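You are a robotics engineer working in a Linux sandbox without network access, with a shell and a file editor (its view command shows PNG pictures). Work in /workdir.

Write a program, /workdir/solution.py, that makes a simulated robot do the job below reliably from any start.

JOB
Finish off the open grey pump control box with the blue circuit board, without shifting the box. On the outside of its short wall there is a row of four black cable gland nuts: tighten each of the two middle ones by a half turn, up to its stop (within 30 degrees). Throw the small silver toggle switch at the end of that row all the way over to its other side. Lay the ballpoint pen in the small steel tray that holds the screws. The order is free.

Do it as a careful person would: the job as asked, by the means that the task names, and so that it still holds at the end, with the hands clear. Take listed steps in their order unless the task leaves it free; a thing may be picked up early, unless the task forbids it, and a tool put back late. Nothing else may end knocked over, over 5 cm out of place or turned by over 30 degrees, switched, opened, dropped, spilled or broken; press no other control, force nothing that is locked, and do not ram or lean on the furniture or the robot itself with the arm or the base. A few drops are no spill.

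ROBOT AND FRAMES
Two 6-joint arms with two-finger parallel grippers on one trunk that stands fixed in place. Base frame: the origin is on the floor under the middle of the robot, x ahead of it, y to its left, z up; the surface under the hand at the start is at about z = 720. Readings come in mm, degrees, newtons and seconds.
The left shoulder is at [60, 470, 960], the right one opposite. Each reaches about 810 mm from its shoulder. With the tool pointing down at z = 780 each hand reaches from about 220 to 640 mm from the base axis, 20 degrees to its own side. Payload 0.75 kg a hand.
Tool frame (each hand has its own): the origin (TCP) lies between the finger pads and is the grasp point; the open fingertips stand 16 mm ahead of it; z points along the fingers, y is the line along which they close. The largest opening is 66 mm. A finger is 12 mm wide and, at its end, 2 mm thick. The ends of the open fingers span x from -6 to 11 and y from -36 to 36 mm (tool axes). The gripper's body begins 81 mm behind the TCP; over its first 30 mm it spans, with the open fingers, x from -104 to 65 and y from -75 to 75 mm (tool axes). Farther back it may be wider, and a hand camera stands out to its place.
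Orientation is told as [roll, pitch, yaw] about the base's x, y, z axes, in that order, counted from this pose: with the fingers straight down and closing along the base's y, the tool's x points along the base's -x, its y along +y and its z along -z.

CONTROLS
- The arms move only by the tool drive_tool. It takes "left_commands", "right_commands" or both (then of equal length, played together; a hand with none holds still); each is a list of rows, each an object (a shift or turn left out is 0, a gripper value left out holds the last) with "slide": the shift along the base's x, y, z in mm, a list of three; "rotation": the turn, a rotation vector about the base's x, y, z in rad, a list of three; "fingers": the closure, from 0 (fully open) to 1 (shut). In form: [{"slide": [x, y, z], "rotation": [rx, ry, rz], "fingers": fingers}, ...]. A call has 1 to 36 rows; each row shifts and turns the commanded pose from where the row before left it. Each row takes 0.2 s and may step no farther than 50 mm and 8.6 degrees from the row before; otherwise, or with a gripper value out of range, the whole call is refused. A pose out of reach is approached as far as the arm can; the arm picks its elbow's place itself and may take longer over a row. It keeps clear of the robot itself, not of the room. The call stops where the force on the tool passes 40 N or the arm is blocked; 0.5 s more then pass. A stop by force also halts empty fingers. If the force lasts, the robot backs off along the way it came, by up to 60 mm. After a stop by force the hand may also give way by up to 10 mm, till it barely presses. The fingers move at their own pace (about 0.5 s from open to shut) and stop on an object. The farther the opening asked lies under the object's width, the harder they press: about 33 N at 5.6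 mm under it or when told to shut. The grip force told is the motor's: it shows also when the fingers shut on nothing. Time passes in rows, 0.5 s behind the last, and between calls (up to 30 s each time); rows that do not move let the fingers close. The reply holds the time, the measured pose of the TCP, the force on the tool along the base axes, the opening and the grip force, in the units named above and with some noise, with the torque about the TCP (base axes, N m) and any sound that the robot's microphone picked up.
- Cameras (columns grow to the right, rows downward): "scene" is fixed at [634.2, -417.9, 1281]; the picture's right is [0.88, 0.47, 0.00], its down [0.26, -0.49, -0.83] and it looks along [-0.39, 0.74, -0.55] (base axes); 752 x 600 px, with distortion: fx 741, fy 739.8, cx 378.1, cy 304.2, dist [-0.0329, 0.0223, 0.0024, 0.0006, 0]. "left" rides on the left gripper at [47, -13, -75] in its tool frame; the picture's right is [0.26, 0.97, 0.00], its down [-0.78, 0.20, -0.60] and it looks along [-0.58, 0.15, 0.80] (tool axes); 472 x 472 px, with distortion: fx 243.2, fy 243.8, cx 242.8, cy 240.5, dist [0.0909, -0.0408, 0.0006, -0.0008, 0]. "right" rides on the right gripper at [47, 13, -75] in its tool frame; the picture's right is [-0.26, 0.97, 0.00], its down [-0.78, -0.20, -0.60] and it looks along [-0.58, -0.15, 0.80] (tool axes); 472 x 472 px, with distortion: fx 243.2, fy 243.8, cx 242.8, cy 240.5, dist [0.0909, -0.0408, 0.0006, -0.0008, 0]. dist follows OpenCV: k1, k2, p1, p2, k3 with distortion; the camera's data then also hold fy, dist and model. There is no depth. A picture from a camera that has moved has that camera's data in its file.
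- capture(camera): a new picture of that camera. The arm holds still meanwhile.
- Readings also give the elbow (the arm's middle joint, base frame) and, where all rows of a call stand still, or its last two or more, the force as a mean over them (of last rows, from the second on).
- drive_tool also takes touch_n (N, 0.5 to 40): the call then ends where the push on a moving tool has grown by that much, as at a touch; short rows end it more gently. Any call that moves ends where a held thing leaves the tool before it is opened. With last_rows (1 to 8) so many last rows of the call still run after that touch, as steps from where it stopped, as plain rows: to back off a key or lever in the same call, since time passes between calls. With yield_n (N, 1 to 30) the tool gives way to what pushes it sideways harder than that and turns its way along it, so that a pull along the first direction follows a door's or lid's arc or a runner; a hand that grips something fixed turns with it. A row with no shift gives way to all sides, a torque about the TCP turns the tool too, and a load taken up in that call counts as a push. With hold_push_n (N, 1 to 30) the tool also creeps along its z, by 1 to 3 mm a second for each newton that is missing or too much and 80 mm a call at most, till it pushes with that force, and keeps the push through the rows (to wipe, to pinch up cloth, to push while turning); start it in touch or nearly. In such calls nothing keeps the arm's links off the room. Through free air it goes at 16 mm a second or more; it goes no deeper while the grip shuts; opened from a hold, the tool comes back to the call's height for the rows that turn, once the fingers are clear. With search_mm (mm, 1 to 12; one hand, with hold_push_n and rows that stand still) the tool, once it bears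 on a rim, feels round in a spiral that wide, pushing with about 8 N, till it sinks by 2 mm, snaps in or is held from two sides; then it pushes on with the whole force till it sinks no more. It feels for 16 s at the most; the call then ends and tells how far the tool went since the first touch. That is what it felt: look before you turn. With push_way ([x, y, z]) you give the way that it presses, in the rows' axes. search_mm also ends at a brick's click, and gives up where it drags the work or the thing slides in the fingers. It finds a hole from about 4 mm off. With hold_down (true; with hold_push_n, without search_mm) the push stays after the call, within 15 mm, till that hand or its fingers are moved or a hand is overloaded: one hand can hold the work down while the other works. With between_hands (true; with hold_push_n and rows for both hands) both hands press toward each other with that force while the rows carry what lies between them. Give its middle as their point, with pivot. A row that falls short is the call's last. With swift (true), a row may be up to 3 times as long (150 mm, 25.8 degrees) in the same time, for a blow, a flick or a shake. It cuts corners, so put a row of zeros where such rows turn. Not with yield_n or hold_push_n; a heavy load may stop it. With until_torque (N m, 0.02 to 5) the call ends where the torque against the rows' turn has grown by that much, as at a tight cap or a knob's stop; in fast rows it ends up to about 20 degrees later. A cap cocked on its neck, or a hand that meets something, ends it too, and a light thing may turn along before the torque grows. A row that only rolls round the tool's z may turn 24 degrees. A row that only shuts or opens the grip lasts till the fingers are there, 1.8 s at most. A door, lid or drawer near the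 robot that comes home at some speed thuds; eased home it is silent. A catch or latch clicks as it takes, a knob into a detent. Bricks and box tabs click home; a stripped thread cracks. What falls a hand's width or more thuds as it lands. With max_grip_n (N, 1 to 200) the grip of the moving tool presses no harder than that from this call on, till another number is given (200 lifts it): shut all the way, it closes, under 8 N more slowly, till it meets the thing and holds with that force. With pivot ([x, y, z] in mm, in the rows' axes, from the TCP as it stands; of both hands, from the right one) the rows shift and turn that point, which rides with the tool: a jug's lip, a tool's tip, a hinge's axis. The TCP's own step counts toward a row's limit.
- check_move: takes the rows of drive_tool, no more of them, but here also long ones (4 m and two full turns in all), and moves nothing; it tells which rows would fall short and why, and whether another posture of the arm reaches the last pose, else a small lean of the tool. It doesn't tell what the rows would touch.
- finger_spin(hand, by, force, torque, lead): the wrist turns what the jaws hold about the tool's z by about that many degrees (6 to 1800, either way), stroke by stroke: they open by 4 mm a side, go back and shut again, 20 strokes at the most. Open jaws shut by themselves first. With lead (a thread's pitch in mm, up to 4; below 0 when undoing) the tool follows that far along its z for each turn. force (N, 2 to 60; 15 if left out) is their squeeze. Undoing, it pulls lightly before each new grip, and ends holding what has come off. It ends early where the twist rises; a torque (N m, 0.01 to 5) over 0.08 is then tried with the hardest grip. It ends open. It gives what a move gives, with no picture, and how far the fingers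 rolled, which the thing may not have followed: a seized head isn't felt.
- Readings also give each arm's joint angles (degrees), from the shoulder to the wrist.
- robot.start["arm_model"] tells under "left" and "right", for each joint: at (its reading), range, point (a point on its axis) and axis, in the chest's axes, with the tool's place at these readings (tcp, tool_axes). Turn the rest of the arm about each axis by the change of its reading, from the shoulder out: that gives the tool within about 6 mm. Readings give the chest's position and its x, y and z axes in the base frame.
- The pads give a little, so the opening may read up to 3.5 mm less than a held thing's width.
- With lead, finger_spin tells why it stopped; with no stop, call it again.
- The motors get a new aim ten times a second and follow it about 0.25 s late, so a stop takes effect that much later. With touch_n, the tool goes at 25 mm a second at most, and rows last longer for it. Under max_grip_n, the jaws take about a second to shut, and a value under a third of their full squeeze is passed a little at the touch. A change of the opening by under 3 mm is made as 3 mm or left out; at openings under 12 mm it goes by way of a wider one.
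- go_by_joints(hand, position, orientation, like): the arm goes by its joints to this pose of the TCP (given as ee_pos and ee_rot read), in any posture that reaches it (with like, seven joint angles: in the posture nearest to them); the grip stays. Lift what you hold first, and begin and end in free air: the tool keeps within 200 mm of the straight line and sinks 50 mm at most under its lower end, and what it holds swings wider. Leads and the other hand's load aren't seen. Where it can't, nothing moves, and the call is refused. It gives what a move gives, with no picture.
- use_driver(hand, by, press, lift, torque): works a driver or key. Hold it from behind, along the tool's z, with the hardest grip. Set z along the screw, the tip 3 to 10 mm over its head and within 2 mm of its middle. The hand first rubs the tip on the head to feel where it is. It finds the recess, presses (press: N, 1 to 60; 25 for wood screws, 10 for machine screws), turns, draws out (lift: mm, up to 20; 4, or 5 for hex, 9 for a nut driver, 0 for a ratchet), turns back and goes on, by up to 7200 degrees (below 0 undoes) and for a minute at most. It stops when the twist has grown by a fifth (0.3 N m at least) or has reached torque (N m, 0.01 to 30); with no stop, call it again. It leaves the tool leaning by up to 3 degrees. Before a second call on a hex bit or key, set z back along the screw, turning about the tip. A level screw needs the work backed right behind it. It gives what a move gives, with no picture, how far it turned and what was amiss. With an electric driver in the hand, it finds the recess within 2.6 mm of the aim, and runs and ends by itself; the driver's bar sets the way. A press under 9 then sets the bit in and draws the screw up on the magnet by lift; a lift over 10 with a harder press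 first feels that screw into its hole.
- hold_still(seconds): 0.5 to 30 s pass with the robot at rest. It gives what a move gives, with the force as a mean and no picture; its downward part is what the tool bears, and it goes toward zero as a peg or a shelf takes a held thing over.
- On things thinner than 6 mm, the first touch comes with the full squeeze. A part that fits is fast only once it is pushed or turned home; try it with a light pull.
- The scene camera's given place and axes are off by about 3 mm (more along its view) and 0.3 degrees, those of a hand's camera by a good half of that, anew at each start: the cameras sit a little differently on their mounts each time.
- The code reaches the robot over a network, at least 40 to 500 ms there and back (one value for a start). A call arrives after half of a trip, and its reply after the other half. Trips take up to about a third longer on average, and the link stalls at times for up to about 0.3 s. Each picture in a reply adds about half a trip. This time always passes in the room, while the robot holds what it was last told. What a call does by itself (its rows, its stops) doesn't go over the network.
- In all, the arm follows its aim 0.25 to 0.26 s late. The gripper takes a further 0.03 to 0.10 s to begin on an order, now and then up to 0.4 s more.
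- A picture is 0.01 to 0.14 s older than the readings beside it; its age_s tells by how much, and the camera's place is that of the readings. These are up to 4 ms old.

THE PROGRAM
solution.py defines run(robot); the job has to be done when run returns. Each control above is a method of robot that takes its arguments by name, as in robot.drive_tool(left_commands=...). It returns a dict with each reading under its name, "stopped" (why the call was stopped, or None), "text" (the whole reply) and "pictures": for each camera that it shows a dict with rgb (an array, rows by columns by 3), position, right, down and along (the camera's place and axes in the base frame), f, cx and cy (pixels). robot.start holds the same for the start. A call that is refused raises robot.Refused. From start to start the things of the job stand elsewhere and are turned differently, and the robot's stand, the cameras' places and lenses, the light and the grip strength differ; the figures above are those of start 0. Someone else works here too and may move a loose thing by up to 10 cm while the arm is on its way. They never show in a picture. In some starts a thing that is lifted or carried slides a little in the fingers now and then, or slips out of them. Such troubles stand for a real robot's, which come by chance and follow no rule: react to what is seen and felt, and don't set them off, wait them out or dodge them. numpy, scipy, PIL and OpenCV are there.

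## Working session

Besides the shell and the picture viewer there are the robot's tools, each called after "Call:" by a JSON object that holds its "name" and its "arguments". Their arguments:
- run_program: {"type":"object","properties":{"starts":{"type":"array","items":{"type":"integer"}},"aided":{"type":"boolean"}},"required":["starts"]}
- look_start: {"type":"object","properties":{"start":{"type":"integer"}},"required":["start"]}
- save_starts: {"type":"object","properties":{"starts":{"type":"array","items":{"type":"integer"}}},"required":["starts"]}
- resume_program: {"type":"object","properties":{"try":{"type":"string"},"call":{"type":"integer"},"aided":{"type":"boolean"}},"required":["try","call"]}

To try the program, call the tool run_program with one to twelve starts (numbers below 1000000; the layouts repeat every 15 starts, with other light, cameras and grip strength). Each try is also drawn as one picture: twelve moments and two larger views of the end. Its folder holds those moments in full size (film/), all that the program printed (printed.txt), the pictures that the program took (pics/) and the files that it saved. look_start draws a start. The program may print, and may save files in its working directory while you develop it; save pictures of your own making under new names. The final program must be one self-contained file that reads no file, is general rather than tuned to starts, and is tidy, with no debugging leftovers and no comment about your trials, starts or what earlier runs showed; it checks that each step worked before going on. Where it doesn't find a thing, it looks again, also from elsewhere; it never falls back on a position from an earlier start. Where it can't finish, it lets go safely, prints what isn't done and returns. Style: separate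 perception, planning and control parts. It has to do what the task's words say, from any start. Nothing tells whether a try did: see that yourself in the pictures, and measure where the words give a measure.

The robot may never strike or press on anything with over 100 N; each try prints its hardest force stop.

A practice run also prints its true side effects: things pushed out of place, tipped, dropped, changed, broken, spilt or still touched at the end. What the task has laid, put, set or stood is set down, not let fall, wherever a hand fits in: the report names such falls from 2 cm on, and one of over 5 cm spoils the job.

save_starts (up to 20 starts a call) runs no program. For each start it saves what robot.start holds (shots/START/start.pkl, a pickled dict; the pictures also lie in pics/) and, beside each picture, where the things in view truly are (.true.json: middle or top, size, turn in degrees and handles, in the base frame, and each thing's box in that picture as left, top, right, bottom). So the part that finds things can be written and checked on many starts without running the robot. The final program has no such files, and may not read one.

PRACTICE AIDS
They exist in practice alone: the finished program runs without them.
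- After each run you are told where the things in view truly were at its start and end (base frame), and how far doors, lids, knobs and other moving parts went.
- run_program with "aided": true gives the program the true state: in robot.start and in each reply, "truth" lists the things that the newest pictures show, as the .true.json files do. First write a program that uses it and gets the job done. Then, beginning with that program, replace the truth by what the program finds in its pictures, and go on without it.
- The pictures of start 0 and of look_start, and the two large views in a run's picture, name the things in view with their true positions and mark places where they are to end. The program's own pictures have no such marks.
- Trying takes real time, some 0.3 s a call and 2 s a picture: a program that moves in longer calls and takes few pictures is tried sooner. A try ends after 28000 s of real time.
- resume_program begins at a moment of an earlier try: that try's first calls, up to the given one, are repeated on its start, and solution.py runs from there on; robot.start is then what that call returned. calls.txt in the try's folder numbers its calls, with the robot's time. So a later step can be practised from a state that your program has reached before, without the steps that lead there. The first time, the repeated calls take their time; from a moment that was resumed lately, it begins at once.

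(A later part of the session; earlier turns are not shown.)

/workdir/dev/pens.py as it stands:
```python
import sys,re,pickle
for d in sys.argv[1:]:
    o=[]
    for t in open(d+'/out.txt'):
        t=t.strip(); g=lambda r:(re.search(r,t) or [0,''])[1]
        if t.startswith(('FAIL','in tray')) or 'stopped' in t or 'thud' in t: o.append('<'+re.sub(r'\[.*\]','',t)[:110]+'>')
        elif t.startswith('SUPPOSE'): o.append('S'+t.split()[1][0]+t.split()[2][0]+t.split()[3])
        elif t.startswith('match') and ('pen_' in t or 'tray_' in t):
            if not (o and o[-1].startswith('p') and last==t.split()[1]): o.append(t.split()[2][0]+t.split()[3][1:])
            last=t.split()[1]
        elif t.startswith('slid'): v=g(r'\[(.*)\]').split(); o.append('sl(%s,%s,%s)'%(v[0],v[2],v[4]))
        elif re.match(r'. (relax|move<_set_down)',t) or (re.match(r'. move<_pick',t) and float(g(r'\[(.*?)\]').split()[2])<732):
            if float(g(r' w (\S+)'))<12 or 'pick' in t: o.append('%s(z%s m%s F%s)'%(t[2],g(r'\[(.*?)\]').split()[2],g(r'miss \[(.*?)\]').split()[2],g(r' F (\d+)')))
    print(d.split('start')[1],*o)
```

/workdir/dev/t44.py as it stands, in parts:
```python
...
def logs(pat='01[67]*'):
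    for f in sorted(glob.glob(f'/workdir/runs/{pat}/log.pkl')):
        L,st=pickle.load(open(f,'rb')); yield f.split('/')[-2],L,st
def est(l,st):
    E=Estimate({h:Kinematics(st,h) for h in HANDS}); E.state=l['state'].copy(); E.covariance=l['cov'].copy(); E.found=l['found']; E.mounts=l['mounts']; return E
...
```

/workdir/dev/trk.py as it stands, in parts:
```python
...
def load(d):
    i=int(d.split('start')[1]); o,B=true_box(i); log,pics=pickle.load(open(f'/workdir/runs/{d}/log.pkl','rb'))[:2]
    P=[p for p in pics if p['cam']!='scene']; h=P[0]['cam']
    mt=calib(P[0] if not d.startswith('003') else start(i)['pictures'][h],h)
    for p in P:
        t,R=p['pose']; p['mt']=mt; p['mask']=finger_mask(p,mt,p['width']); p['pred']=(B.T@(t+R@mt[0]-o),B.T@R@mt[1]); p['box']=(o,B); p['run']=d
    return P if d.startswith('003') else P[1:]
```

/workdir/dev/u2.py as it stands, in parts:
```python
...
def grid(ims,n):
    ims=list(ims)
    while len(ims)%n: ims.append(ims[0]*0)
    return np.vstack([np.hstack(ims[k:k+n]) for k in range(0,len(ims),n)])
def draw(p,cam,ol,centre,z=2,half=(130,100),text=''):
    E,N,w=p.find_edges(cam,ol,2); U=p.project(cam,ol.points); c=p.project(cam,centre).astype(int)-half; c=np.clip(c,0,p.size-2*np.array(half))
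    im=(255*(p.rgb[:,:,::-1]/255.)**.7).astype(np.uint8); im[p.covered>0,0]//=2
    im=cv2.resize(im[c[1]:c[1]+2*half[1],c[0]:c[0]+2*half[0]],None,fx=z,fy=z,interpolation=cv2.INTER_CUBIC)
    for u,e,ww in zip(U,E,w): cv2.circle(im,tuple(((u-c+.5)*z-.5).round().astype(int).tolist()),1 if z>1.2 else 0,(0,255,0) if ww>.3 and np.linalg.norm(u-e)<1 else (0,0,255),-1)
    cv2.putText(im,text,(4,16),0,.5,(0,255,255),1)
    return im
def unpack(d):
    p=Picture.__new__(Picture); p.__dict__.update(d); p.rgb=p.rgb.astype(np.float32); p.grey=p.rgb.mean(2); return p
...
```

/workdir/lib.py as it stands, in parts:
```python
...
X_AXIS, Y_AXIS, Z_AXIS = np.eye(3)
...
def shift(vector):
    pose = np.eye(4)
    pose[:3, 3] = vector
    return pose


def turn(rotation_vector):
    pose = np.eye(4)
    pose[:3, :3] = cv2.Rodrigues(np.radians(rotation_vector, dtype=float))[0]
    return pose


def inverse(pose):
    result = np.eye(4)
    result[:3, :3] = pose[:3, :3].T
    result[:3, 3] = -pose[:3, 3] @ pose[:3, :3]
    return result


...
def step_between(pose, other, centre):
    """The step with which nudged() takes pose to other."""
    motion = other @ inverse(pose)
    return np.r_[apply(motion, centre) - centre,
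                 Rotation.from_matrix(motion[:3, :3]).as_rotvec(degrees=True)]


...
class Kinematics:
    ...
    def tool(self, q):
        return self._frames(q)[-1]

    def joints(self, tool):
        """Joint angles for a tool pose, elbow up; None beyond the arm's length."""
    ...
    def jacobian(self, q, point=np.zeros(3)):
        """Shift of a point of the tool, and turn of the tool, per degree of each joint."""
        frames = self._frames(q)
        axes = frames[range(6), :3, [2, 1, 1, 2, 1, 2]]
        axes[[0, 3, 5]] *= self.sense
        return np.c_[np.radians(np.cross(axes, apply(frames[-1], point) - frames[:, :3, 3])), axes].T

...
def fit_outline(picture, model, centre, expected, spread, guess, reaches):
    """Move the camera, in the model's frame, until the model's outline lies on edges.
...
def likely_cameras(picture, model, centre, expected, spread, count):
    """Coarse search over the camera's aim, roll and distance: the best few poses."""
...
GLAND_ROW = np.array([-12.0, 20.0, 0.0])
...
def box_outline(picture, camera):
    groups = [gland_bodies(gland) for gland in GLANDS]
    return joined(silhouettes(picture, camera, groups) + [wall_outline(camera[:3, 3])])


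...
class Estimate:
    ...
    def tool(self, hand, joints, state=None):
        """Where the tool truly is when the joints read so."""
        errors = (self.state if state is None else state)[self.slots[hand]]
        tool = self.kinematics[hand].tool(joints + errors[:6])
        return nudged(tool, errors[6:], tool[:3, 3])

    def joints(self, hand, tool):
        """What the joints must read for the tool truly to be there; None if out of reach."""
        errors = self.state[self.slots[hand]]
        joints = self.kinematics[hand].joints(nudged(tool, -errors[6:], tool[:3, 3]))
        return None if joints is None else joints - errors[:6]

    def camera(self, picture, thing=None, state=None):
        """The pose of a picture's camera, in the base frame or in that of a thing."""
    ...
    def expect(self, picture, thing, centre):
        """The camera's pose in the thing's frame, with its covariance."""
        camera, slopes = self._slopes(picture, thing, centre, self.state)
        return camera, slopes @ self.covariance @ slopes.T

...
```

Call:
{"name": "run_program", "arguments": {"starts": [60,61,62,63], "aided": true}}

```text
start 60: the program ran to its end; ended at 381 s after 160 calls; force stops 0; side effects: none; picture: runs/020_start60/film.png
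truly, at the start (base frame, mm): ballpoint pen middle [414.0, 47.0, 724.0], turned 154.0 degrees; screw tray middle [382.0, 266.0, 728.0], turned 27.0 degrees; pump gland nut middle [592.0, 58.0, 767.0], turned to 0.0 degrees (shut 0.0, open 180.0); solar gland nut middle [602.0, 92.0, 767.0], turned to 0.0 degrees (shut 0.0, open 180.0); mode switch middle [606.0, 135.0, 784.0], turned to -25.0 degrees (shut -25.0, open 25.0); knurled cover screw middle [401.0, 236.0, 728.0], turned 76.0 degrees; knurled cover screw middle [391.0, 256.0, 728.0], turned 76.0 degrees; knurled cover screw middle [380.0, 277.0, 728.0], turned 76.0 degrees; knurled cover screw middle [370.0, 297.0, 728.0], turned 76.0 degrees; black array lead middle [517.0, 332.0, 723.0]; battery gland nut middle [609.0, 116.0, 767.0], turned to 0.0 degrees (shut 0.0, open 180.0); minus array plug middle [551.0, -30.0, 729.0], turned 171.0 degrees; sensor gland nut middle [589.0, 26.0, 767.0], turned to 0.0 degrees (shut 0.0, open 180.0); plus array plug middle [519.0, -271.0, 729.0], turned 0.0 degrees; W fork lug middle [548.0, 405.0, 724.0], turned -33.0 degrees
truly, at the end (base frame, mm): ballpoint pen middle [381.0, 245.0, 735.0], turned -49.0 degrees; screw tray middle [382.0, 266.0, 728.0], turned 27.0 degrees; pump gland nut middle [593.0, 56.0, 767.0], turned to 180.0 degrees (shut 0.0, open 180.0); solar gland nut middle [603.0, 91.0, 767.0], turned to 180.0 degrees (shut 0.0, open 180.0); mode switch middle [607.0, 134.0, 772.0], turned to 25.0 degrees (shut -25.0, open 25.0); knurled cover screw middle [370.0, 297.0, 728.0], turned 76.0 degrees; knurled cover screw middle [381.0, 277.0, 728.0], turned 76.0 degrees; knurled cover screw middle [391.0, 256.0, 728.0], turned 76.0 degrees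; knurled cover screw middle [402.0, 236.0, 728.0], turned 76.0 degrees; black array lead middle [517.0, 332.0, 723.0]; W fork lug middle [548.0, 405.0, 724.0], turned -33.0 degrees; plus array plug middle [519.0, -271.0, 729.0], turned 0.0 degrees; V fork lug middle [580.0, 405.0, 724.0], turned -27.0 degrees; red array lead middle [540.0, -543.0, 723.0]; P+ fork lug middle [575.0, -405.0, 724.0], turned 114.0 degrees; U fork lug middle [612.0, 405.0, 724.0], turned -22.0 degrees
truly, parts that move: pump gland nut turns from 0 (shut) to 180 (open) degrees: 0 at the start, 0 to 180 on the way, 180 at the end; solar gland nut turns from 0 (shut) to 180 (open) degrees: 0 at the start, 0 to 180 on the way, 180 at the end; mode switch turns from -25 (shut) to 25 (open) degrees: -25 at the start, -25 to 25 on the way, 25 at the end; battery gland nut turns from 0 (shut) to 180 (open) degrees: 0 at the start, 0 to 0 on the way, 0 at the end; sensor gland nut turns from 0 (shut) to 180 (open) degrees: 0 at the start, 0 to 0 on the way, 0 at the end; V terminal screw turns from 0 (shut) to 360 (open) degrees: 0 at the start, 0 to 0 on the way, 0 at the end; W terminal screw turns from 0 (shut) to 360 (open) degrees: 0 at the start, 0 to 0 on the way, 0 at the end; U terminal screw turns from 0 (shut) to 360 (open) degrees: 0 at the start, 0 to 0 on the way, 0 at the end

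start 61: the program ran to its end; ended at 419 s after 173 calls; force stops 0; side effects: none; picture: runs/020_start61/film.png
truly, at the start (base frame, mm): ballpoint pen middle [379.0, -136.0, 724.0], turned 147.0 degrees; screw tray middle [338.0, 103.0, 728.0], turned 121.0 degrees; pump gland nut middle [542.0, 7.0, 767.0], turned to 0.0 degrees (shut 0.0, open 180.0); solar gland nut middle [552.0, 42.0, 767.0], turned to 0.0 degrees (shut 0.0, open 180.0); mode switch middle [556.0, 85.0, 784.0], turned to -25.0 degrees (shut -25.0, open 25.0); knurled cover screw middle [367.0, 124.0, 728.0], turned 169.0 degrees; knurled cover screw middle [347.0, 112.0, 728.0], turned 169.0 degrees; knurled cover screw middle [327.0, 101.0, 728.0], turned 169.0 degrees; knurled cover screw middle [308.0, 89.0, 728.0], turned 169.0 degrees; black array lead middle [467.0, 282.0, 723.0]; battery gland nut middle [559.0, 66.0, 767.0], turned to 0.0 degrees (shut 0.0, open 180.0); sensor gland nut middle [539.0, -24.0, 767.0], turned to 0.0 degrees (shut 0.0, open 180.0); minus array plug middle [501.0, -80.0, 729.0], turned 171.0 degrees; W fork lug middle [498.0, 355.0, 724.0], turned -33.0 degrees; V fork lug middle [530.0, 355.0, 724.0], turned -27.0 degrees; TANK terminal screw middle [608.0, -41.0, 766.0], turned to 0.0 degrees (shut 0.0, open 360.0)
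truly, at the end (base frame, mm): ballpoint pen middle [361.0, 105.0, 736.0], turned 45.0 degrees; screw tray middle [338.0, 103.0, 728.0], turned 121.0 degrees; pump gland nut middle [543.0, 7.0, 767.0], turned to 180.0 degrees (shut 0.0, open 180.0); solar gland nut middle [553.0, 42.0, 767.0], turned to 180.0 degrees (shut 0.0, open 180.0); mode switch middle [557.0, 85.0, 772.0], turned to 25.0 degrees (shut -25.0, open 25.0); plus array plug middle [468.0, -321.0, 729.0], turned 0.0 degrees; W fork lug middle [498.0, 355.0, 724.0], turned -33.0 degrees; black array lead middle [467.0, 282.0, 723.0]; P+ fork lug middle [525.0, -455.0, 724.0], turned 114.0 degrees; V fork lug middle [530.0, 355.0, 724.0], turned -27.0 degrees; red array lead middle [490.0, -593.0, 723.0]; U fork lug middle [562.0, 355.0, 724.0], turned -22.0 degrees; knurled cover screw middle [367.0, 124.0, 728.0], turned 169.0 degrees; knurled cover screw middle [347.0, 113.0, 728.0], turned 169.0 degrees; knurled cover screw middle [327.0, 101.0, 728.0], turned 169.0 degrees
truly, parts that move: pump gland nut turns from 0 (shut) to 180 (open) degrees: 0 at the start, 0 to 180 on the way, 180 at the end; solar gland nut turns from 0 (shut) to 180 (open) degrees: 0 at the start, 0 to 180 on the way, 180 at the end; mode switch turns from -25 (shut) to 25 (open) degrees: -25 at the start, -25 to 25 on the way, 25 at the end; battery gland nut turns from 0 (shut) to 180 (open) degrees: 0 at the start, 0 to 0 on the way, 0 at the end; sensor gland nut turns from 0 (shut) to 180 (open) degrees: 0 at the start, 0 to 0 on the way, 0 at the end; TANK terminal screw turns from 0 (shut) to 360 (open) degrees: 0 at the start, 0 to 0 on the way, 0 at the end; B+ terminal screw turns from 0 (shut) to 360 (open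) degrees: 0 at the start, 0 to 0 on the way, 0 at the end; B- terminal screw turns from 0 (shut) to 360 (open) degrees: 0 at the start, 0 to 0 on the way, 0 at the end

start 62: the program ran to its end; ended at 377 s after 159 calls; force stops 0; side effects: none; picture: runs/020_start62/film.png
truly, at the start (base frame, mm): ballpoint pen middle [327.0, 12.0, 724.0], turned -173.0 degrees; screw tray middle [354.0, 229.0, 728.0], turned -28.0 degrees; pump gland nut middle [542.0, 57.0, 767.0], turned to 0.0 degrees (shut 0.0, open 180.0); solar gland nut middle [552.0, 92.0, 767.0], turned to 0.0 degrees (shut 0.0, open 180.0); mode switch middle [556.0, 135.0, 784.0], turned to -25.0 degrees (shut -25.0, open 25.0); knurled cover screw middle [373.0, 257.0, 728.0], turned 21.0 degrees; knurled cover screw middle [362.0, 236.0, 728.0], turned 21.0 degrees; knurled cover screw middle [351.0, 216.0, 728.0], turned 21.0 degrees; black array lead middle [467.0, 332.0, 723.0]; knurled cover screw middle [341.0, 196.0, 728.0], turned 21.0 degrees; minus array plug middle [501.0, -30.0, 729.0], turned 171.0 degrees; sensor gland nut middle [539.0, 26.0, 767.0], turned to 0.0 degrees (shut 0.0, open 180.0); W fork lug middle [498.0, 405.0, 724.0], turned -33.0 degrees; V fork lug middle [530.0, 405.0, 724.0], turned -27.0 degrees; battery gland nut middle [559.0, 116.0, 767.0], turned to 0.0 degrees (shut 0.0, open 180.0); U fork lug middle [562.0, 405.0, 724.0], turned -22.0 degrees
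truly, at the end (base frame, mm): ballpoint pen middle [335.0, 218.0, 735.0], turned -103.0 degrees; screw tray middle [354.0, 229.0, 728.0], turned -28.0 degrees; pump gland nut middle [542.0, 58.0, 767.0], turned to 180.0 degrees (shut 0.0, open 180.0); solar gland nut middle [552.0, 92.0, 767.0], turned to 180.0 degrees (shut 0.0, open 180.0); mode switch middle [556.0, 135.0, 772.0], turned to 25.0 degrees (shut -25.0, open 25.0); knurled cover screw middle [373.0, 257.0, 728.0], turned 21.0 degrees; black array lead middle [467.0, 332.0, 723.0]; knurled cover screw middle [362.0, 236.0, 728.0], turned 21.0 degrees; W fork lug middle [498.0, 405.0, 724.0], turned -33.0 degrees; knurled cover screw middle [351.0, 216.0, 728.0], turned 21.0 degrees; plus array plug middle [468.0, -271.0, 729.0], turned 0.0 degrees; knurled cover screw middle [341.0, 196.0, 728.0], turned 21.0 degrees; V fork lug middle [530.0, 405.0, 724.0], turned -27.0 degrees; red array lead middle [490.0, -543.0, 723.0]; P+ fork lug middle [525.0, -405.0, 724.0], turned 114.0 degrees; U fork lug middle [562.0, 405.0, 724.0], turned -22.0 degrees
truly, parts that move: pump gland nut turns from 0 (shut) to 180 (open) degrees: 0 at the start, 0 to 180 on the way, 180 at the end; solar gland nut turns from 0 (shut) to 180 (open) degrees: 0 at the start, 0 to 180 on the way, 180 at the end; mode switch turns from -25 (shut) to 25 (open) degrees: -25 at the start, -25 to 25 on the way, 25 at the end; sensor gland nut turns from 0 (shut) to 180 (open) degrees: 0 at the start, 0 to 0 on the way, 0 at the end; battery gland nut turns from 0 (shut) to 180 (open) degrees: 0 at the start, 0 to 0 on the way, 0 at the end; B+ terminal screw turns from 0 (shut) to 360 (open) degrees: 0 at the start, 0 to 0 on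 the way, 0 at the end; B- terminal screw turns from 0 (shut) to 360 (open) degrees: 0 at the start, 0 to 0 on the way, 0 at the end; W terminal screw turns from 0 (shut) to 360 (open) degrees: 0 at the start, 0 to 0 on the way, 0 at the end

start 63: the program ran to its end; ended at 384 s after 169 calls; force stops 0; side effects: none; picture: runs/020_start63/film.png
truly, at the start (base frame, mm): ballpoint pen middle [269.0, -158.0, 724.0], turned -24.0 degrees; screw tray middle [264.0, 174.0, 728.0], turned -150.0 degrees; pump gland nut middle [542.0, 57.0, 767.0], turned to 0.0 degrees (shut 0.0, open 180.0); solar gland nut middle [552.0, 92.0, 767.0], turned to 0.0 degrees (shut 0.0, open 180.0); mode switch middle [556.0, 135.0, 784.0], turned to -25.0 degrees (shut -25.0, open 25.0); black array lead middle [467.0, 332.0, 723.0]; W fork lug middle [498.0, 405.0, 724.0], turned -33.0 degrees; V fork lug middle [530.0, 405.0, 724.0], turned -27.0 degrees; U fork lug middle [562.0, 405.0, 724.0], turned -22.0 degrees; minus array plug middle [501.0, -30.0, 729.0], turned 171.0 degrees; sensor gland nut middle [539.0, 26.0, 767.0], turned to 0.0 degrees (shut 0.0, open 180.0); battery gland nut middle [559.0, 116.0, 767.0], turned to 0.0 degrees (shut 0.0, open 180.0); knurled cover screw middle [277.0, 143.0, 728.0], turned -102.0 degrees; TANK terminal screw middle [608.0, 9.0, 766.0], turned to 0.0 degrees (shut 0.0, open 360.0); knurled cover screw middle [266.0, 163.0, 728.0], turned -102.0 degrees; COM2 terminal screw middle [610.0, 18.0, 766.0], turned to 0.0 degrees (shut 0.0, open 360.0)
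truly, at the end (base frame, mm): ballpoint pen middle [286.0, 172.0, 739.0], turned -72.0 degrees; screw tray middle [264.0, 174.0, 728.0], turned -150.0 degrees; pump gland nut middle [548.0, 53.0, 767.0], turned to 130.2 degrees (shut 0.0, open 180.0); solar gland nut middle [557.0, 88.0, 767.0], turned to 180.0 degrees (shut 0.0, open 180.0); mode switch middle [560.0, 131.0, 772.0], turned to 25.0 degrees (shut -25.0, open 25.0); black array lead middle [467.0, 332.0, 723.0]; W fork lug middle [498.0, 405.0, 724.0], turned -33.0 degrees; knurled cover screw middle [243.0, 203.0, 728.0], turned -102.0 degrees; plus array plug middle [468.0, -271.0, 729.0], turned 0.0 degrees; red array lead middle [490.0, -543.0, 723.0]; V fork lug middle [530.0, 405.0, 724.0], turned -27.0 degrees; P+ fork lug middle [525.0, -405.0, 724.0], turned 114.0 degrees; knurled cover screw middle [255.0, 183.0, 728.0], turned -102.0 degrees; knurled cover screw middle [266.0, 163.0, 728.0], turned -102.0 degrees; U fork lug middle [562.0, 405.0, 724.0], turned -22.0 degrees; knurled cover screw middle [278.0, 144.0, 728.0], turned -102.0 degrees
truly, parts that move: pump gland nut turns from 0 (shut) to 180 (open) degrees: 0 at the start, 0 to 130.3 on the way, 130.2 at the end; solar gland nut turns from 0 (shut) to 180 (open) degrees: 0 at the start, 0 to 180 on the way, 180 at the end; mode switch turns from -25 (shut) to 25 (open) degrees: -25 at the start, -25 to 25 on the way, 25 at the end; sensor gland nut turns from 0 (shut) to 180 (open) degrees: 0 at the start, 0 to 0 on the way, 0 at the end; battery gland nut turns from 0 (shut) to 180 (open) degrees: 0 at the start, 0 to 0 on the way, 0 at the end; TANK terminal screw turns from 0 (shut) to 360 (open) degrees: 0 at the start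, 0 to 0 on the way, 0 at the end; COM2 terminal screw turns from 0 (shut) to 360 (open) degrees: 0 at the start, 0 to 0 on the way, 0 at the end; B- terminal screw turns from 0 (shut) to 360 (open) degrees: 0 at the start, 0 to 0 on the way, 0 at the end
```

```bash
cd /workdir; cat dev/strokes.py; python dev/strokes.py runs/020_*; python dev/pens.py runs/020_*; sed -n 1,75p runs/020_start63/out.txt | grep -v "^match" | cut -c1-170
```

```text
import sys,re,glob
for d in sys.argv[1:]:
    L=open(d+'/out.txt').read().split('\n'); out=[]; prev=None
    for l in L:
        m=re.match(r'. (\S+) \[(.*?)\] miss \[(.*?)\] w (\S+) \| (\S+) (\S+) (\S+) \[(.*?)\]',l)
        if l.startswith('angle'): out.append('A'+l.split()[-1])
        if not m: continue
        if m[1].startswith('roll') and prev and prev[1].startswith('grip'):
            k=5 if abs(float(m[2].split()[1]))<15 else 6; f=31 if k==5 else 24
            out.append('%d>%d(w%.1f>%.1f %s)'%(float(prev[k]),float(m[k]),float(prev[4])-f,float(m[4])-f,','.join('%.0f'%float(x) for x in m[3].split())))
        if prev and prev[8]!=m[8]: out.append('B['+','.join(m[8].split())+']')
        prev=m
    print(d.split('_')[-1],*out,'T',prev[7], 'minsup',min(float(x) for x in re.findall(r'sup (\S+)','\n'.join(L))))
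60 Sbs0.62 Sts0.65 Sps1.45 t.93 p.8 t.93 p.85 p.76 p.78 m(z724.8 m5.5 F6) r(z725. m0.2 F3) t.8 p.74 sl(2.1,0.3,-4.2) t.88 p.75 sl(-0.,0.3,-0.5) t.89 m(z732.6 m1.1 F5) r(z732.7 m0.1 F4) t.9 p.79 <in tray True>
61 Sbs0.68 Sts0.66 Sps1.61 t.94 p.77 t.86 p.77 p.71 p.61 m(z725.8 m5.8 F15) r(z725.9 m0.1 F1) t.67 p.76 sl(0.9,-1.7,1.6) t.66 p.75 sl(0.,0.,-0.1) t.73 m(z738.6 m3.5 F16) r(z739. m0.4 F14) t.92 p.73 <in tray True>
62 Sbs0.61 Sts0.69 Sps1.39 t.92 p.73 t.92 p.7 p.52 p.55 m(z724.3 m6. F14) r(z724.3 m0.1 F3) t.69 p.72 sl(0.1,-2.8,0.3) t.79 p.68 sl(-0.,-0.,0.) t.75 m(z733.1 m-1.4 F4) r(z733.1 m0. F2) t.88 p.77 <in tray True>
63 Sbs0.65 Sts0.62 Sps1.3 <l roll_towards<_stroke  stopped stopped in row 3 (left hand): the held thing left the tool; the commanded pose> t.88 p.8 t.78 p.65 p.57 p.59 m(z723.2 m1.7 F4) r(z723.5 m0.3 F5) t.45 p.66 sl(0.7,0.5,-0.7) t.55 p.58 sl(-0.,0.1,-0.5) t.55 m(z739.7 m5.7 F6) r(z739.7 m-0. F10) t.83 p.58 <in tray True>
SUPPOSE box scene 0.65 [564. 56. -12.5]
look 2 scene box [ 0.2 0.5 0.8 -0. 0.1 -0.3] sup 0.93 strain 0.0
SUPPOSE tray scene 0.62 [270. 176. 28.]
look 2 scene tray [ 1.9 -0. 1.7 0.2 0.1 -1.5] sup 0.94 strain 0.3
SUPPOSE pen scene 1.3 [ 274.3 -155.1 336. ]
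look 2 scene pen [ 2. 0.1 0.1 -0. 0. -0.1] sup 0.68 strain 0.0
r travel<park [-158.1 -524. 269.7] miss [-0.5 0.6 2.8] w 66.1 F 2 | 0.0 0.0 -25.0 [0 0 0]
l travel<view_wall [-92.4 1.9 103.4] miss [ 1. -1.5 2. ] w 66.1 F 9 | 0.0 0.0 -25.0 [0 0 0]
look 3 left box [ 2. 21.2 0.4 3.7 -1. 0.9] sup 0.62 strain 2.7
l travel<view_wall [-53.3 3.8 45.6] miss [-0.1 0.4 1.5] w 66.1 F 1 | 0.0 0.0 -25.0 [0 0 0]
look 4 left box [ 2.7 0.1 0.8 -0.1 -0. 0.2] sup 0.55 strain 5.0
l travel<_work [-41.1 2.4 3.3] miss [-0.5 2.4 -1.6] w 49.0 F 3 | 0.0 0.0 -25.0 [0 0 0]
look 5 left box [-0.6 6.4 8.4 -0.3 -1.1 1.8] sup 0.33 strain 13.8
l settle<_work [-40.6 1.6 4.6] miss [0.2 1.2 0.3] w 49.0 F 2 | 0.0 0.0 -25.0 [0 0 0]
l settle<_work [-40. -1.1 5.5] miss [ 0.5 -1. 0.6] w 49.0 F 3 | 0.0 0.0 -25.0 [0 0 0]
l settle<_work [-40. -0. 5.1] miss [ 0.3 -0.2 0.4] w 49.0 F 1 | 0.0 0.0 -25.0 [0 0 0]
l move<_work [-19.4 -2.5 1.7] miss [-1.8 -2.5 1.7] w 49.0 F 4 | 0.0 0.0 -25.0 [ 5 -4 0]
l roll_towards<_stroke [-19.7 -2.2 1.3] miss [-0.3 0.3 -0.4] w 49.0 F 3 | 0.0 0.0 -25.0 [ 5 -4 0]
look 6 left box [ 3. 1.4 -3. 0.3 0.2 -0.1] sup 0.49 strain 28.4
l settle<_stroke [-17.1 1.7 -0. ] miss [ 0.5 1.7 -0.2] w 49.0 F 2 | 0.0 0.0 -25.0 [ 5 -4 0]
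l settle<_stroke [-17.1 0.2 0.1] miss [0.1 0.3 0.3] w 49.0 F 3 | 0.0 0.0 -25.0 [ 5 -4 0]
l grip<_stroke [-17. 0.3 0.2] miss [0.2 0.3 0.4] w 33.9 F 3 | 0.0 0.0 -25.0 [ 5 -4 0]
l roll_towards<_stroke [-17. 0.4 0.3] miss [ 0.1 -0.1 0.3] w 33.9 F 3 | 76.6 0.0 -25.0 [ 5 -3 0]
l grip<_stroke [-16.3 -0.4 1.4] miss [ 0.8 -0.9 1.3] w 49.7 F 2 | 76.7 0.0 -25.0 [ 5 -3 0]
look 7 left box [ 1.5 -0.7 -0.8 -0.1 0.3 -1.4] sup 0.53 strain 8.4
l settle<_work [-16.4 0.8 -0.9] miss [-0.2 0.6 -0.1] w 49.7 F 5 | 76.7 0.0 -25.0 [ 5 -3 0]
l roll_towards<_stroke [-15.8 -0.1 0.7] miss [ 0.5 -0.7 1.5] w 49.7 F 8 | 76.7 0.0 -25.0 [ 5 -3 0]
look 8 left box [-0.5 0. 0.6 0.3 -0. 0.1] sup 0.57 strain 1.0
l settle<_stroke [-16.8 0.1 -0.2] miss [ 0.3 -0.1 0.2] w 49.7 F 3 | 76.7 0.0 -25.0 [ 5 -3 0]
l grip<_stroke [-16.6 0.5 -0.1] miss [0.5 0.4 0.2] w 34.6 F 1 | 74.8 0.0 -25.0 [ 5 -3 0]
l roll_towards<_stroke [-16.7 1.6 -0.3] miss [ 0. 0.9 -0. ] w 33.9 F 2 | 80.5 0.0 -25.0 [ 5 -3 0] stopped stopped in row 3 (left hand): the held thing left the tool; the 
l grip<_stroke [-16.7 1.1 -0.1] miss [0. 0.5 0.1] w 49.0 F 2 | 80.5 0.0 -25.0 [ 5 -3 0]
look 9 left box [-0.4 0.1 0. -0.1 -0.1 0.3] sup 0.59 strain 0.9
l settle<_work [-17.6 -1.4 -1.2] miss [-0.4 -0.1 -0.8] w 49.0 F 2 | 80.5 0.0 -25.0 [ 5 -4 0]
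l settle<_work [-17. -0.1 -0.1] miss [ 0. -0. 0.1] w 49.0 F 1 | 80.5 0.0 -25.0 [ 5 -4 0]
l roll_towards<_stroke [-16.3 -0.2 1.6] miss [0.7 0.1 1.6] w 49.0 F 1 | 80.5 0.0 -25.0 [ 5 -4 0]
look 10 left box [ 0.5 0.7 -0.2 -0.1 -0.1 0.2] sup 0.56 strain 1.1
l settle<_stroke [-16.8 0.4 -0.4] miss [0. 0.2 0.1] w 49.0 F 2 | 80.5 0.0 -25.0 [ 5 -4 0]
l grip<_stroke [-16.5 0.8 0.3] miss [0.3 0.6 0.8] w 34.3 F 2 | 80.1 0.0 -25.0 [ 5 -4 0]
l roll_towards<_stroke [-18.2 -1.8 -0.2] miss [-1.6 -2.8 -0.4] w 32.5 F 2 | 130.3 0.0 -25.0 [ 5 -4 0]
l grip<_stroke [-18. -0. 0.4] miss [-1.4 -1. 0.3] w 49.7 F 2 | 130.2 0.0 -25.0 [ 5 -4 0]
look 11 left box [-0.3 0. -0.7 0. 0.2 -0.7] sup 0.56 strain 3.1
l move<_work [-40.4 1.5 5.3] miss [0.2 1.5 0.4] w 49.7 F 4 | 130.2 0.0 -25.0 [ 5 -4 0]
l travel<view_wall [-43.9 1.6 32.7] miss [ 0.7 -1.8 0.9] w 65.8 F 9 | 130.2 0.0 -25.0 [ 5 -4 0]
look 12 left box [-5.1 -6.3 -2.8 -0.4 1.1 -1.1] sup 0.57 strain 7.9
angle 0.0 None
l travel<view_wall [-62.7 3.4 54.9] miss [-0.8 0. -1.5] w 65.8 F 4 | 130.2 0.0 -25.0 [ 5 -4 0]
look 13 left box [-0.2 -0. 0.5 -0. 0. -0. ] sup 0.6 strain 0.5
angle 0.0 None
l travel<view_wall [-90.9 38.7 102.1] miss [-0.4 -0.5 0.6] w 65.8 F 1 | 130.2 0.0 -25.0 [ 5 -4 0]
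look 14 left box [0.3 0.7 0.7 0.1 0.1 0.1] sup 0.68 strain 1.1
l travel<view_wall [-48.8 38.5 45.7] miss [ 1.6 -0.7 1.6] w 65.8 F 8 | 130.2 0.0 -25.0 [ 5 -4 0]
look 15 left box [ 0.3 -0.4 0.6 -0.1 0. -0.1] sup 0.66 strain 0.5
l travel<_work [-39.2 37.3 4.8] miss [-0.3 1.5 -0.1] w 38.8 F 4 | 130.2 0.0 -25.0 [ 5 -4 0]
look 16 left box [ 1.9 1.2 0.7 -0.1 -0.2 0.1] sup 0.58 strain 1.1
l settle<_work [-38.3 36.3 3.4] miss [-0.5 0.5 -0.9] w 38.8 F 3 | 130.2 0.0 -25.0 [ 5 -4 0]
l move<_work [-15.1 35.7 1. ] miss [ 0.8 -0.1 1. ] w 38.8 F 4 | 130.2 0.0 -25.0 [ 5 -4 0]
l roll_towards<_stroke [-15.3 36. 0.9] miss [-0.1 0.3 -0.1] w 38.8 F 2 | 130.2 0.0 -25.0 [ 5 -4 0]Traceback (most recent call last):
  File "/workdir/dev/strokes.py", line 13, in <module>
    print(d.split('_')[-1],*out,'T',prev[7], 'minsup',min(float(x) for x in re.findall(r'sup (\S+)','\n'.join(L))))
                                    ~~~~^^^
TypeError: 'NoneType' object is not subscriptable
```

```bash
cd /workdir/dev && sed -i 's/ w (\\S+) \\| / w (\\S+) F \\d+ \\| /' strokes.py && python strokes.py ../runs/020_*; cat > t56.py <<'E'
from t44 import *
L,st=pickle.load(open('/workdir/runs/020_start63/log.pkl','rb'))
ims=[]
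for i in (4,5,6,12,13,16):
    l=L[i]; p=unpack(l['p']); cam=l['fits']['box']
    ims.append(draw(p,cam,box_outline(p,cam),GLAND_ROW,z=1.3,half=(236,200),text=str(i)))
cv2.imwrite('/workdir/v/a.png',grid(ims,3))
l=L[5]; p=unpack(l['p']); E=est(l,st); e,sp=E.expect(p,'box',GLAND_ROW); print(np.sqrt(np.diag(sp)))
for g in [e]+likely_cameras(p,box_outline,GLAND_ROW,e,sp,8):
    m=fit_outline(p,box_outline,GLAND_ROW,e,sp,g,(5,3,2,2)); print(step_between(e,g,GLAND_ROW),step_between(e,m.camera,GLAND_ROW),round(m.support,2),round(m.strain,1))
E
python t56.py
```

```text
start60 0>69(w2.8>1.8 -2,-4,-1) 69>69(w18.0>18.0 1,0,2) 69>125(w2.1>1.8 -1,-2,0) 125>180(w2.8>2.8 -2,-2,-1) B[1,0,0] A20 A25 0>22(w2.6>1.6 -1,-1,-1) 22>77(w1.9>1.9 -2,-2,-2) B[1,-1,0] 79>140(w2.3>1.9 -1,-1,-1) 140>140(w16.0>16.0 0,1,0) 140>180(w1.9>2.6 -1,-1,0) A10 A11 T 25.0 minsup 0.48
start61 0>74(w2.6>2.4 -0,-1,0) 74>74(w18.6>18.6 0,-0,1) 72>128(w2.6>2.2 -1,-2,-0) 128>180(w2.6>3.4 -2,-2,-1) A25 A24 B[1,0,0] 0>24(w3.0>3.0 -0,-0,-0) 24>24(w15.9>15.9 0,0,1) 23>81(w2.4>1.8 -2,-2,-2) 81>137(w2.0>2.0 -2,-1,-2) 137>137(w16.1>16.1 0,1,0) 140>180(w2.2>3.4 -1,-1,0) A10 A12 B[2,0,0] T 25.0 minsup 0.45
start62 0>74(w2.7>2.5 -1,-1,-1) 74>74(w18.5>18.5 0,1,1) 72>124(w2.5>2.1 -2,-2,-1) 125>180(w2.7>3.0 -1,-1,-0) ANone ANone 0>22(w1.9>1.7 -0,-1,-0) 22>22(w16.7>16.7 1,1,2) 22>79(w1.7>1.6 -1,-1,-1) 79>79(w16.7>16.7 1,-1,2) 81>140(w1.9>1.7 -1,-1,-1) 140>140(w15.8>15.8 1,-0,2) 140>180(w2.3>3.5 -1,-2,-0) B[0,1,0] A12 ANone T 25.0 minsup 0.49
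start63 B[5,-4,0] 0>76(w2.9>2.9 0,-0,0) B[5,-3,0] 74>80(w3.6>2.9 0,1,-0) B[5,-4,0] 80>130(w3.3>1.5 -2,-3,-0) ANone ANone 0>25(w2.9>2.6 0,0,0) 24>89(w2.6>2.2 -1,-1,-0) 89>89(w16.2>16.2 1,-0,2) 84>149(w2.6>2.2 0,-1,0) 149>149(w16.2>16.2 0,-0,1) 145>180(w2.2>3.6 -1,-2,0) B[6,-4,0] A9 A13 T 25.0 minsup 0.33
[3.51 4.55 5.01 1.07 1.34 1.15]
[-0. -0.  0.  0.  0.  0.] [-2.05 -1.03  1.1   0.75  0.09 -0.31] 0.16 2.1
[-7.66  6.18 11.26  1.94 -4.77  2.37] [ 0.36  6.3   9.97  1.65 -1.78  1.18] 0.25 14.7
[-7.67  7.04 10.32  0.03 -4.24  2.92] [-1.79  6.61  8.62 -0.   -1.08  1.75] 0.32 17.6
[-3.31  7.04  9.58 -1.94 -4.05  3.22] [ 0.61  6.23  8.26 -0.7  -1.32  1.92] 0.29 11.0
[-3.24  6.06 12.05  1.91 -5.37  2.48] [ 2.06  5.85 10.81  2.28 -2.19  0.72] 0.23 14.1
[-7.68  7.36 10.09 -1.94 -4.05  3.22] [-0.6   6.44  8.38 -0.26 -1.08  1.78] 0.33 13.8
[ 1.02  5.92  8.51 -1.96 -3.79  2.87] [ 3.79  5.73  6.92 -0.9  -1.47  1.65] 0.36 5.2
[-3.35  5.95  9.23  0.   -3.98  2.57] [ 0.35  6.15  7.8  -0.04 -1.19  1.63] 0.32 9.5
[ 1.08  4.45 11.65  1.84 -5.42  1.9 ] [ 3.38  5.74 10.54  1.79 -2.28  0.82] 0.22 10.0
```

View /workdir/v/a.png

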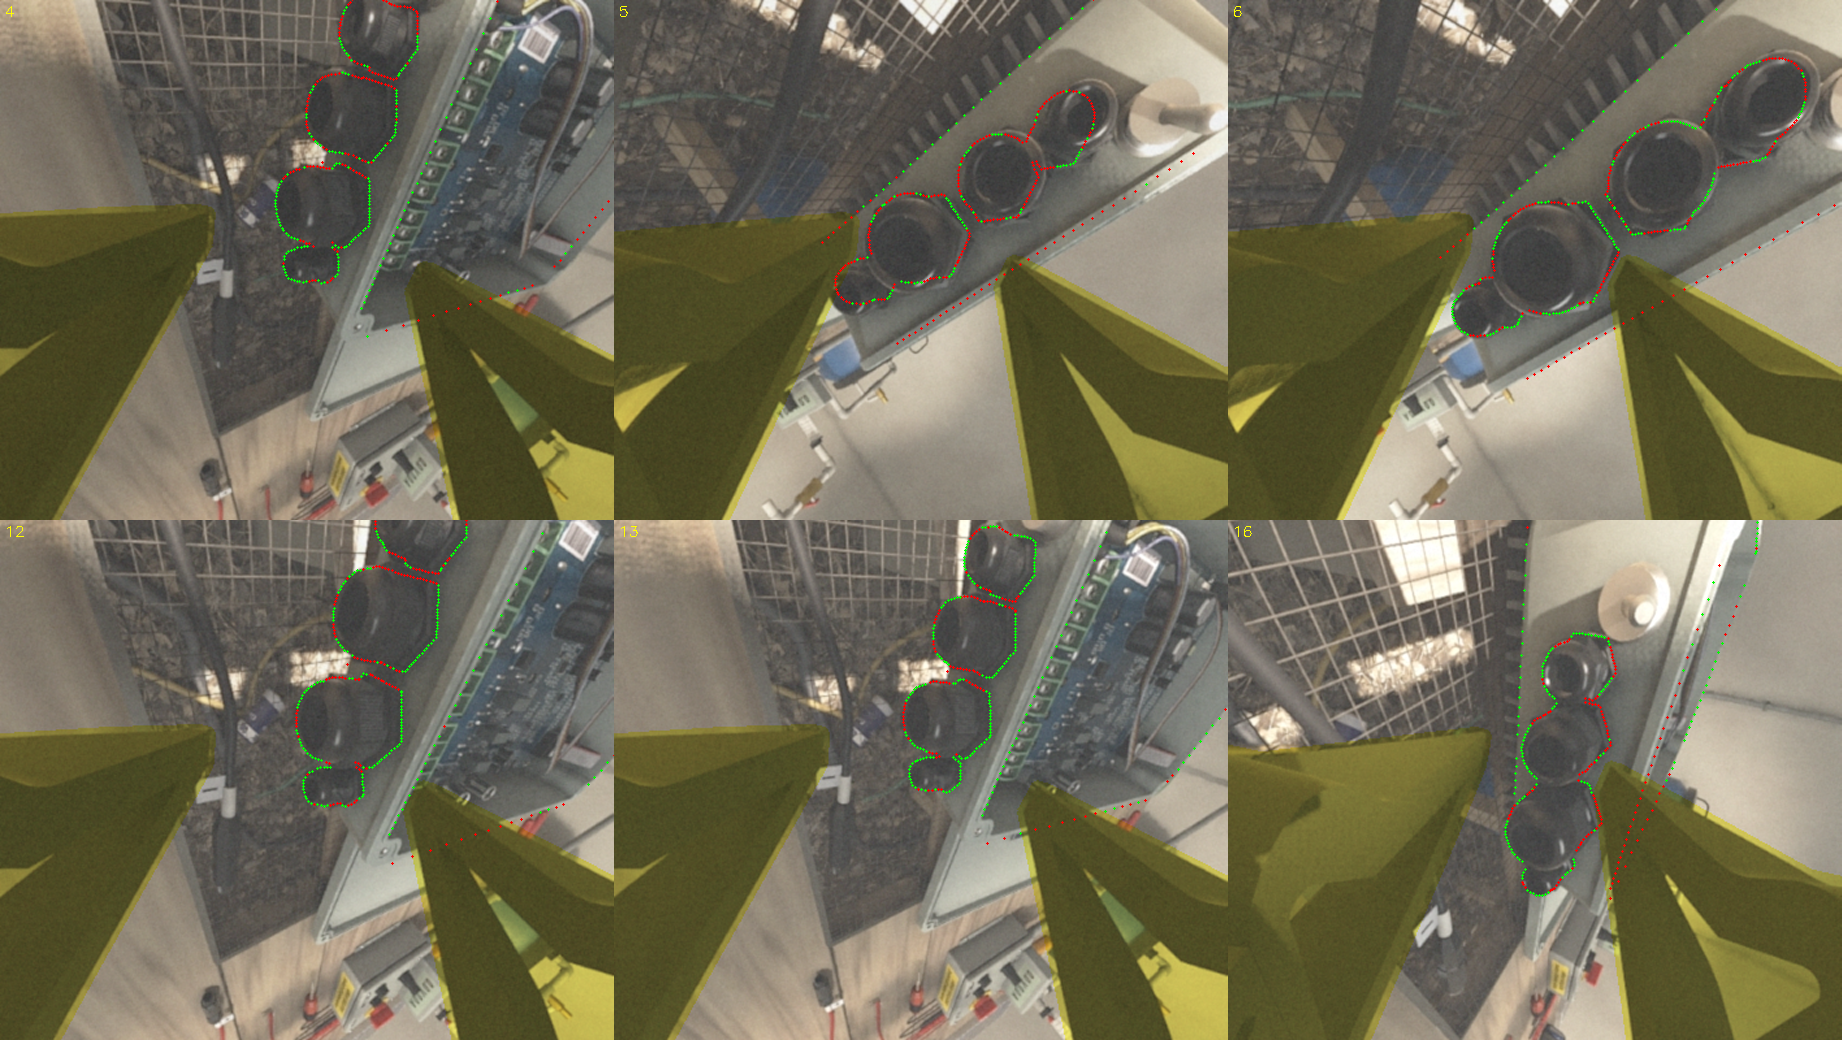

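```bash
cd /workdir/dev && cat > t57.py <<'E'
from t44 import *
def deep(p,e,sp):
    best=None
    sp=sp*4
    G=[e]+likely_cameras(p,box_outline,GLAND_ROW,e,sp,14)
    ms=sorted([fit_outline(p,box_outline,GLAND_ROW,e,sp,g,(5,3,2,2)) for g in G],key=lambda m:-m.support)[:3]
    ms=[fit_outline(p,box_outline,GLAND_ROW,e,sp,m.camera,(6,5,4,3,3,2,2)) for m in ms]+ms
    return max(ms,key=lambda m:m.support)
if __name__=='__main__':
  np.set_printoptions(precision=1)
  for name,L,st in logs('020_start63'):
    print(name)
    for i,l in enumerate(L):
        if 'box' in l['fits'] and l['p']['name']!='scene':
            p=unpack(l['p']); E=est(l,st); e,sp=E.expect(p,'box',GLAND_ROW); m=deep(p,e,sp)
            t=l['truth']['pump gland nut']; B=shift(t['pivot'])@turn(Z_AXIS*np.degrees(np.arctan2(t['axis'][1],t['axis'][0])))
            K=E.kinematics[p.name]; T=B@m.camera@inverse(E.mounts[p.name]); q=K.joints(T)
            g=K.jacobian(p.joints,-0.7*K.hand*Z_AXIS)[2]
            print(i,p.name[0],l['tag'][5:14],round(m.support,2),p.joints.round(),'d',q-p.joints,'err',step_between(K.tool(p.joints),T,T[:3,3]),g[3:5])
E
python t57.py
```

```text
020_start63
3 l view_wall 0.69 [ 52.  31.  87. -35.  39. -27.] d [-0.1  1.8 -3.2 -0.8  5.  -1.4] err [ 7.4  6.5 -0.4  4.1 -0.1  1.1] [-0.3 -0.3]
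4 l view_wall 0.61 [ 49.  41.  79. -32.  33. -30.] d [-0.4  1.5 -2.5 -0.5  3.8 -1.8] err [ 7.7  8.1 -3.   3.5  0.1  0.4] [-0.3 -0.4]
5 l _work 0.36 [  53.   50.   91. -108.   36.   84.] d [ 1.4 -0.4  1.4 -0.7  6.4  0.7] err [-4.1  6.5 11.8  1.6 -4.6  2.2] [-0.4  0.6]
6 l _stroke 0.56 [  52.   53.   84. -108.   32.   80.] d [-0.2  1.8 -3.9  3.4  3.5 -5.2] err [15.3  2.5  7.5  2.  -3.   2.4] [-0.4  0.6]
7 l _stroke 0.59 [  52.   53.   84. -105.   32.    6.] d [-0.9  1.2 -2.4 -0.8  2.  -1.8] err [15.4  3.4  6.8  1.4 -3.   0.7] [-0.4  0.6]
8 l _stroke 0.58 [  52.   53.   84. -106.   33.   74.] d [-0.5  1.5 -3.2  1.5  2.9 -4.1] err [15.   3.1  7.5  2.1 -3.1  1.5] [-0.4  0.6]
9 l _stroke 0.59 [  52.   53.   84. -105.   33.   61.] d [-0.4  1.6 -3.1  1.3  3.4 -3.6] err [14.6  3.5  7.4  2.1 -3.3  1.8] [-0.4  0.6]
10 l _stroke 0.57 [  52.   53.   84. -106.   33.   74.] d [-0.2  2.  -3.9  2.2  3.6 -4.1] err [15.2  1.9  7.3  1.8 -3.3  2.2] [-0.4  0.6]
11 l _stroke 0.59 [  52.   53.   84. -104.   32.    5.] d [-0.7  1.3 -2.6 -0.   2.4 -2.5] err [14.9  3.5  6.4  1.7 -3.   1. ] [-0.4  0.6]
12 l view_wall 0.57 [ 49.  44.  77. -33.  32. -28.] d [-0.4  1.7 -2.8 -0.6  4.  -1.5] err [ 8.1  7.9 -3.8  3.5 -0.   0.7] [-0.3 -0.4]
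13 l view_wall 0.6 [ 50.  39.  81. -35.  34. -26.] d [-0.2  1.7 -2.9 -0.7  4.4 -1.3] err [ 7.8  7.4 -2.8  3.7 -0.1  1. ] [-0.3 -0.3]
14 l view_wall 0.7 [ 49.  27.  93. -34.  33. -27.] d [ 0.1  1.7 -3.  -0.9  5.1 -0.7] err [ 6.3  6.3 -1.9  4.   0.1  1.4] [-0.3 -0.3]
15 l view_wall 0.66 [ 46.  39.  85. -37.  28. -26.] d [-0.2  1.4 -2.6 -0.2  4.3 -1.7] err [ 7.1  8.  -1.9  3.7  0.1  0.9] [-0.2 -0.3]
16 l _work 0.6 [  50.   48.   96. -116.   35.   46.] d [-0.8  1.2 -2.3 -0.9  2.  -1.8] err [15.5  1.1  8.   1.2 -3.2  0.4] [-0.3  0.7]
17 l _stroke 0.56 [  49.   51.   90. -115.   33.   43.] d [-0.3  1.2 -2.7  1.7  2.8 -4.1] err [13.6  1.9  8.7  2.1 -3.2  1.2] [-0.3  0.7]
18 l _stroke 0.56 [  49.   51.   90. -112.   33.   12.] d [-0.5  1.2 -2.5  0.6  2.5 -2.9] err [14.2  2.5  7.8  1.6 -3.1  1. ] [-0.3  0.7]
19 l _stroke 0.52 [  49.   51.   90. -113.   33.   79.] d [-0.4  1.4 -2.7  0.8  3.  -2.9] err [14.1  2.3  8.   1.6 -3.4  1.4] [-0.3  0.7]
20 l _stroke 0.54 [  49.   51.   90. -111.   32.   11.] d [-0.5  1.3 -2.7  0.6  2.6 -2.8] err [14.5  2.3  7.6  1.6 -3.1  1.1] [-0.3  0.6]
21 l _stroke 0.56 [  49.   51.   90. -113.   33.   78.] d [-0.3  1.4 -2.6  0.4  3.2 -2.7] err [13.8  2.5  8.   1.8 -3.6  1.3] [-0.3  0.7]
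22 l _stroke 0.55 [  49.   51.   89. -110.   32.   10.] d [-0.7  1.3 -2.7  0.3  2.4 -2.7] err [15.4  2.7  7.4  1.6 -3.1  0.9] [-0.3  0.6]
23 l _stroke 0.56 [  49.   51.   89. -111.   33.   77.] d [-0.4  1.5 -3.   1.   3.2 -3.4] err [14.8  2.7  7.9  2.  -3.4  1.4] [-0.3  0.6]
24 l _stroke 0.55 [  49.   51.   89. -109.   32.   16.] d [-0.8  1.2 -2.3 -0.9  2.1 -1.6] err [15.3  3.   7.4  1.3 -3.   0.6] [-0.3  0.6]
25 l view_wall 0.63 [ 46.  42.  83. -36.  29. -27.] d [-0.5  1.4 -2.5  0.3  3.7 -2.3] err [ 7.9  8.7 -3.   3.3  0.3  0.6] [-0.2 -0.3]
26 l view_wall 0.65 [ 47.  37.  87. -37.  30. -26.] d [-0.4  1.4 -2.5 -0.   3.9 -1.9] err [ 7.8  8.3 -2.1  3.5  0.2  0.8] [-0.3 -0.3]
27 l view_wall 0.69 [ 48.  30.  97. -50.  26. -13.] d [-0.2  1.2 -2.3  0.1  4.3 -1.9] err [ 8.5  8.1  0.4  3.7 -0.5  1.4] [-0.3 -0.2]
28 l view_wall 0.67 [ 31.  38. 110. 163.  25. 102.] d [-0.2  1.2 -2.3 -1.9  2.2  0.4] err [10.2 -9.9  8.1 -1.5 -2.8 -1.5] [0.1 0.9]
29 l view_wall 0.71 [ 27.  38. 104. 124.  20. 130.] d [-0.2  1.2 -2.2 -3.1  2.6  1.5] err [  4.7 -10.6   5.2  -1.7  -1.4  -2.7] [0.2 0.6]
30 l view_wall 0.74 [ 23.  40. 108. 128.  34. 120.] d [-0.1  1.1 -2.4 -2.5  2.3  1.1] err [ 4.9 -9.9  6.5 -1.7 -1.6 -2.4] [0.2 0.8]
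31 l _push 0.59 [  47.   40.  105. -121.   34.   57.] d [-0.3  1.5 -2.9 -0.2  2.5 -2. ] err [15.  -3.1  8.3  1.  -3.5  0.5] [-0.3  0.7]
32 l _push 0.47 [  45.   43.  101. -120.   32.   54.] d [-0.4  1.4 -2.7 -0.4  2.3 -2.1] err [14.9 -1.4  8.1  1.4 -3.4  0.3] [-0.3  0.7]
33 l view_wall 0.7 [ 31.  38. 111. 163.  26. 102.] d [-0.4  1.3 -2.5 -2.8  2.1  1.1] err [10.6 -9.6  8.  -1.6 -2.6 -1.7] [0.1 0.9]
34 l view_wall 0.67 [ 27.  38. 104. 124.  20. 131.] d [-0.3  1.2 -2.7 -5.9  2.4  4.4] err [  5.2 -11.1   5.2  -1.6  -0.7  -2.9] [0.2 0.6]
35 l view_wall 0.73 [ 23.  40. 108. 129.  34. 119.] d [-0.2  1.2 -2.5 -2.7  2.4  1.3] err [  5.3 -10.2   6.6  -1.8  -1.6  -2.5] [0.2 0.8]
```

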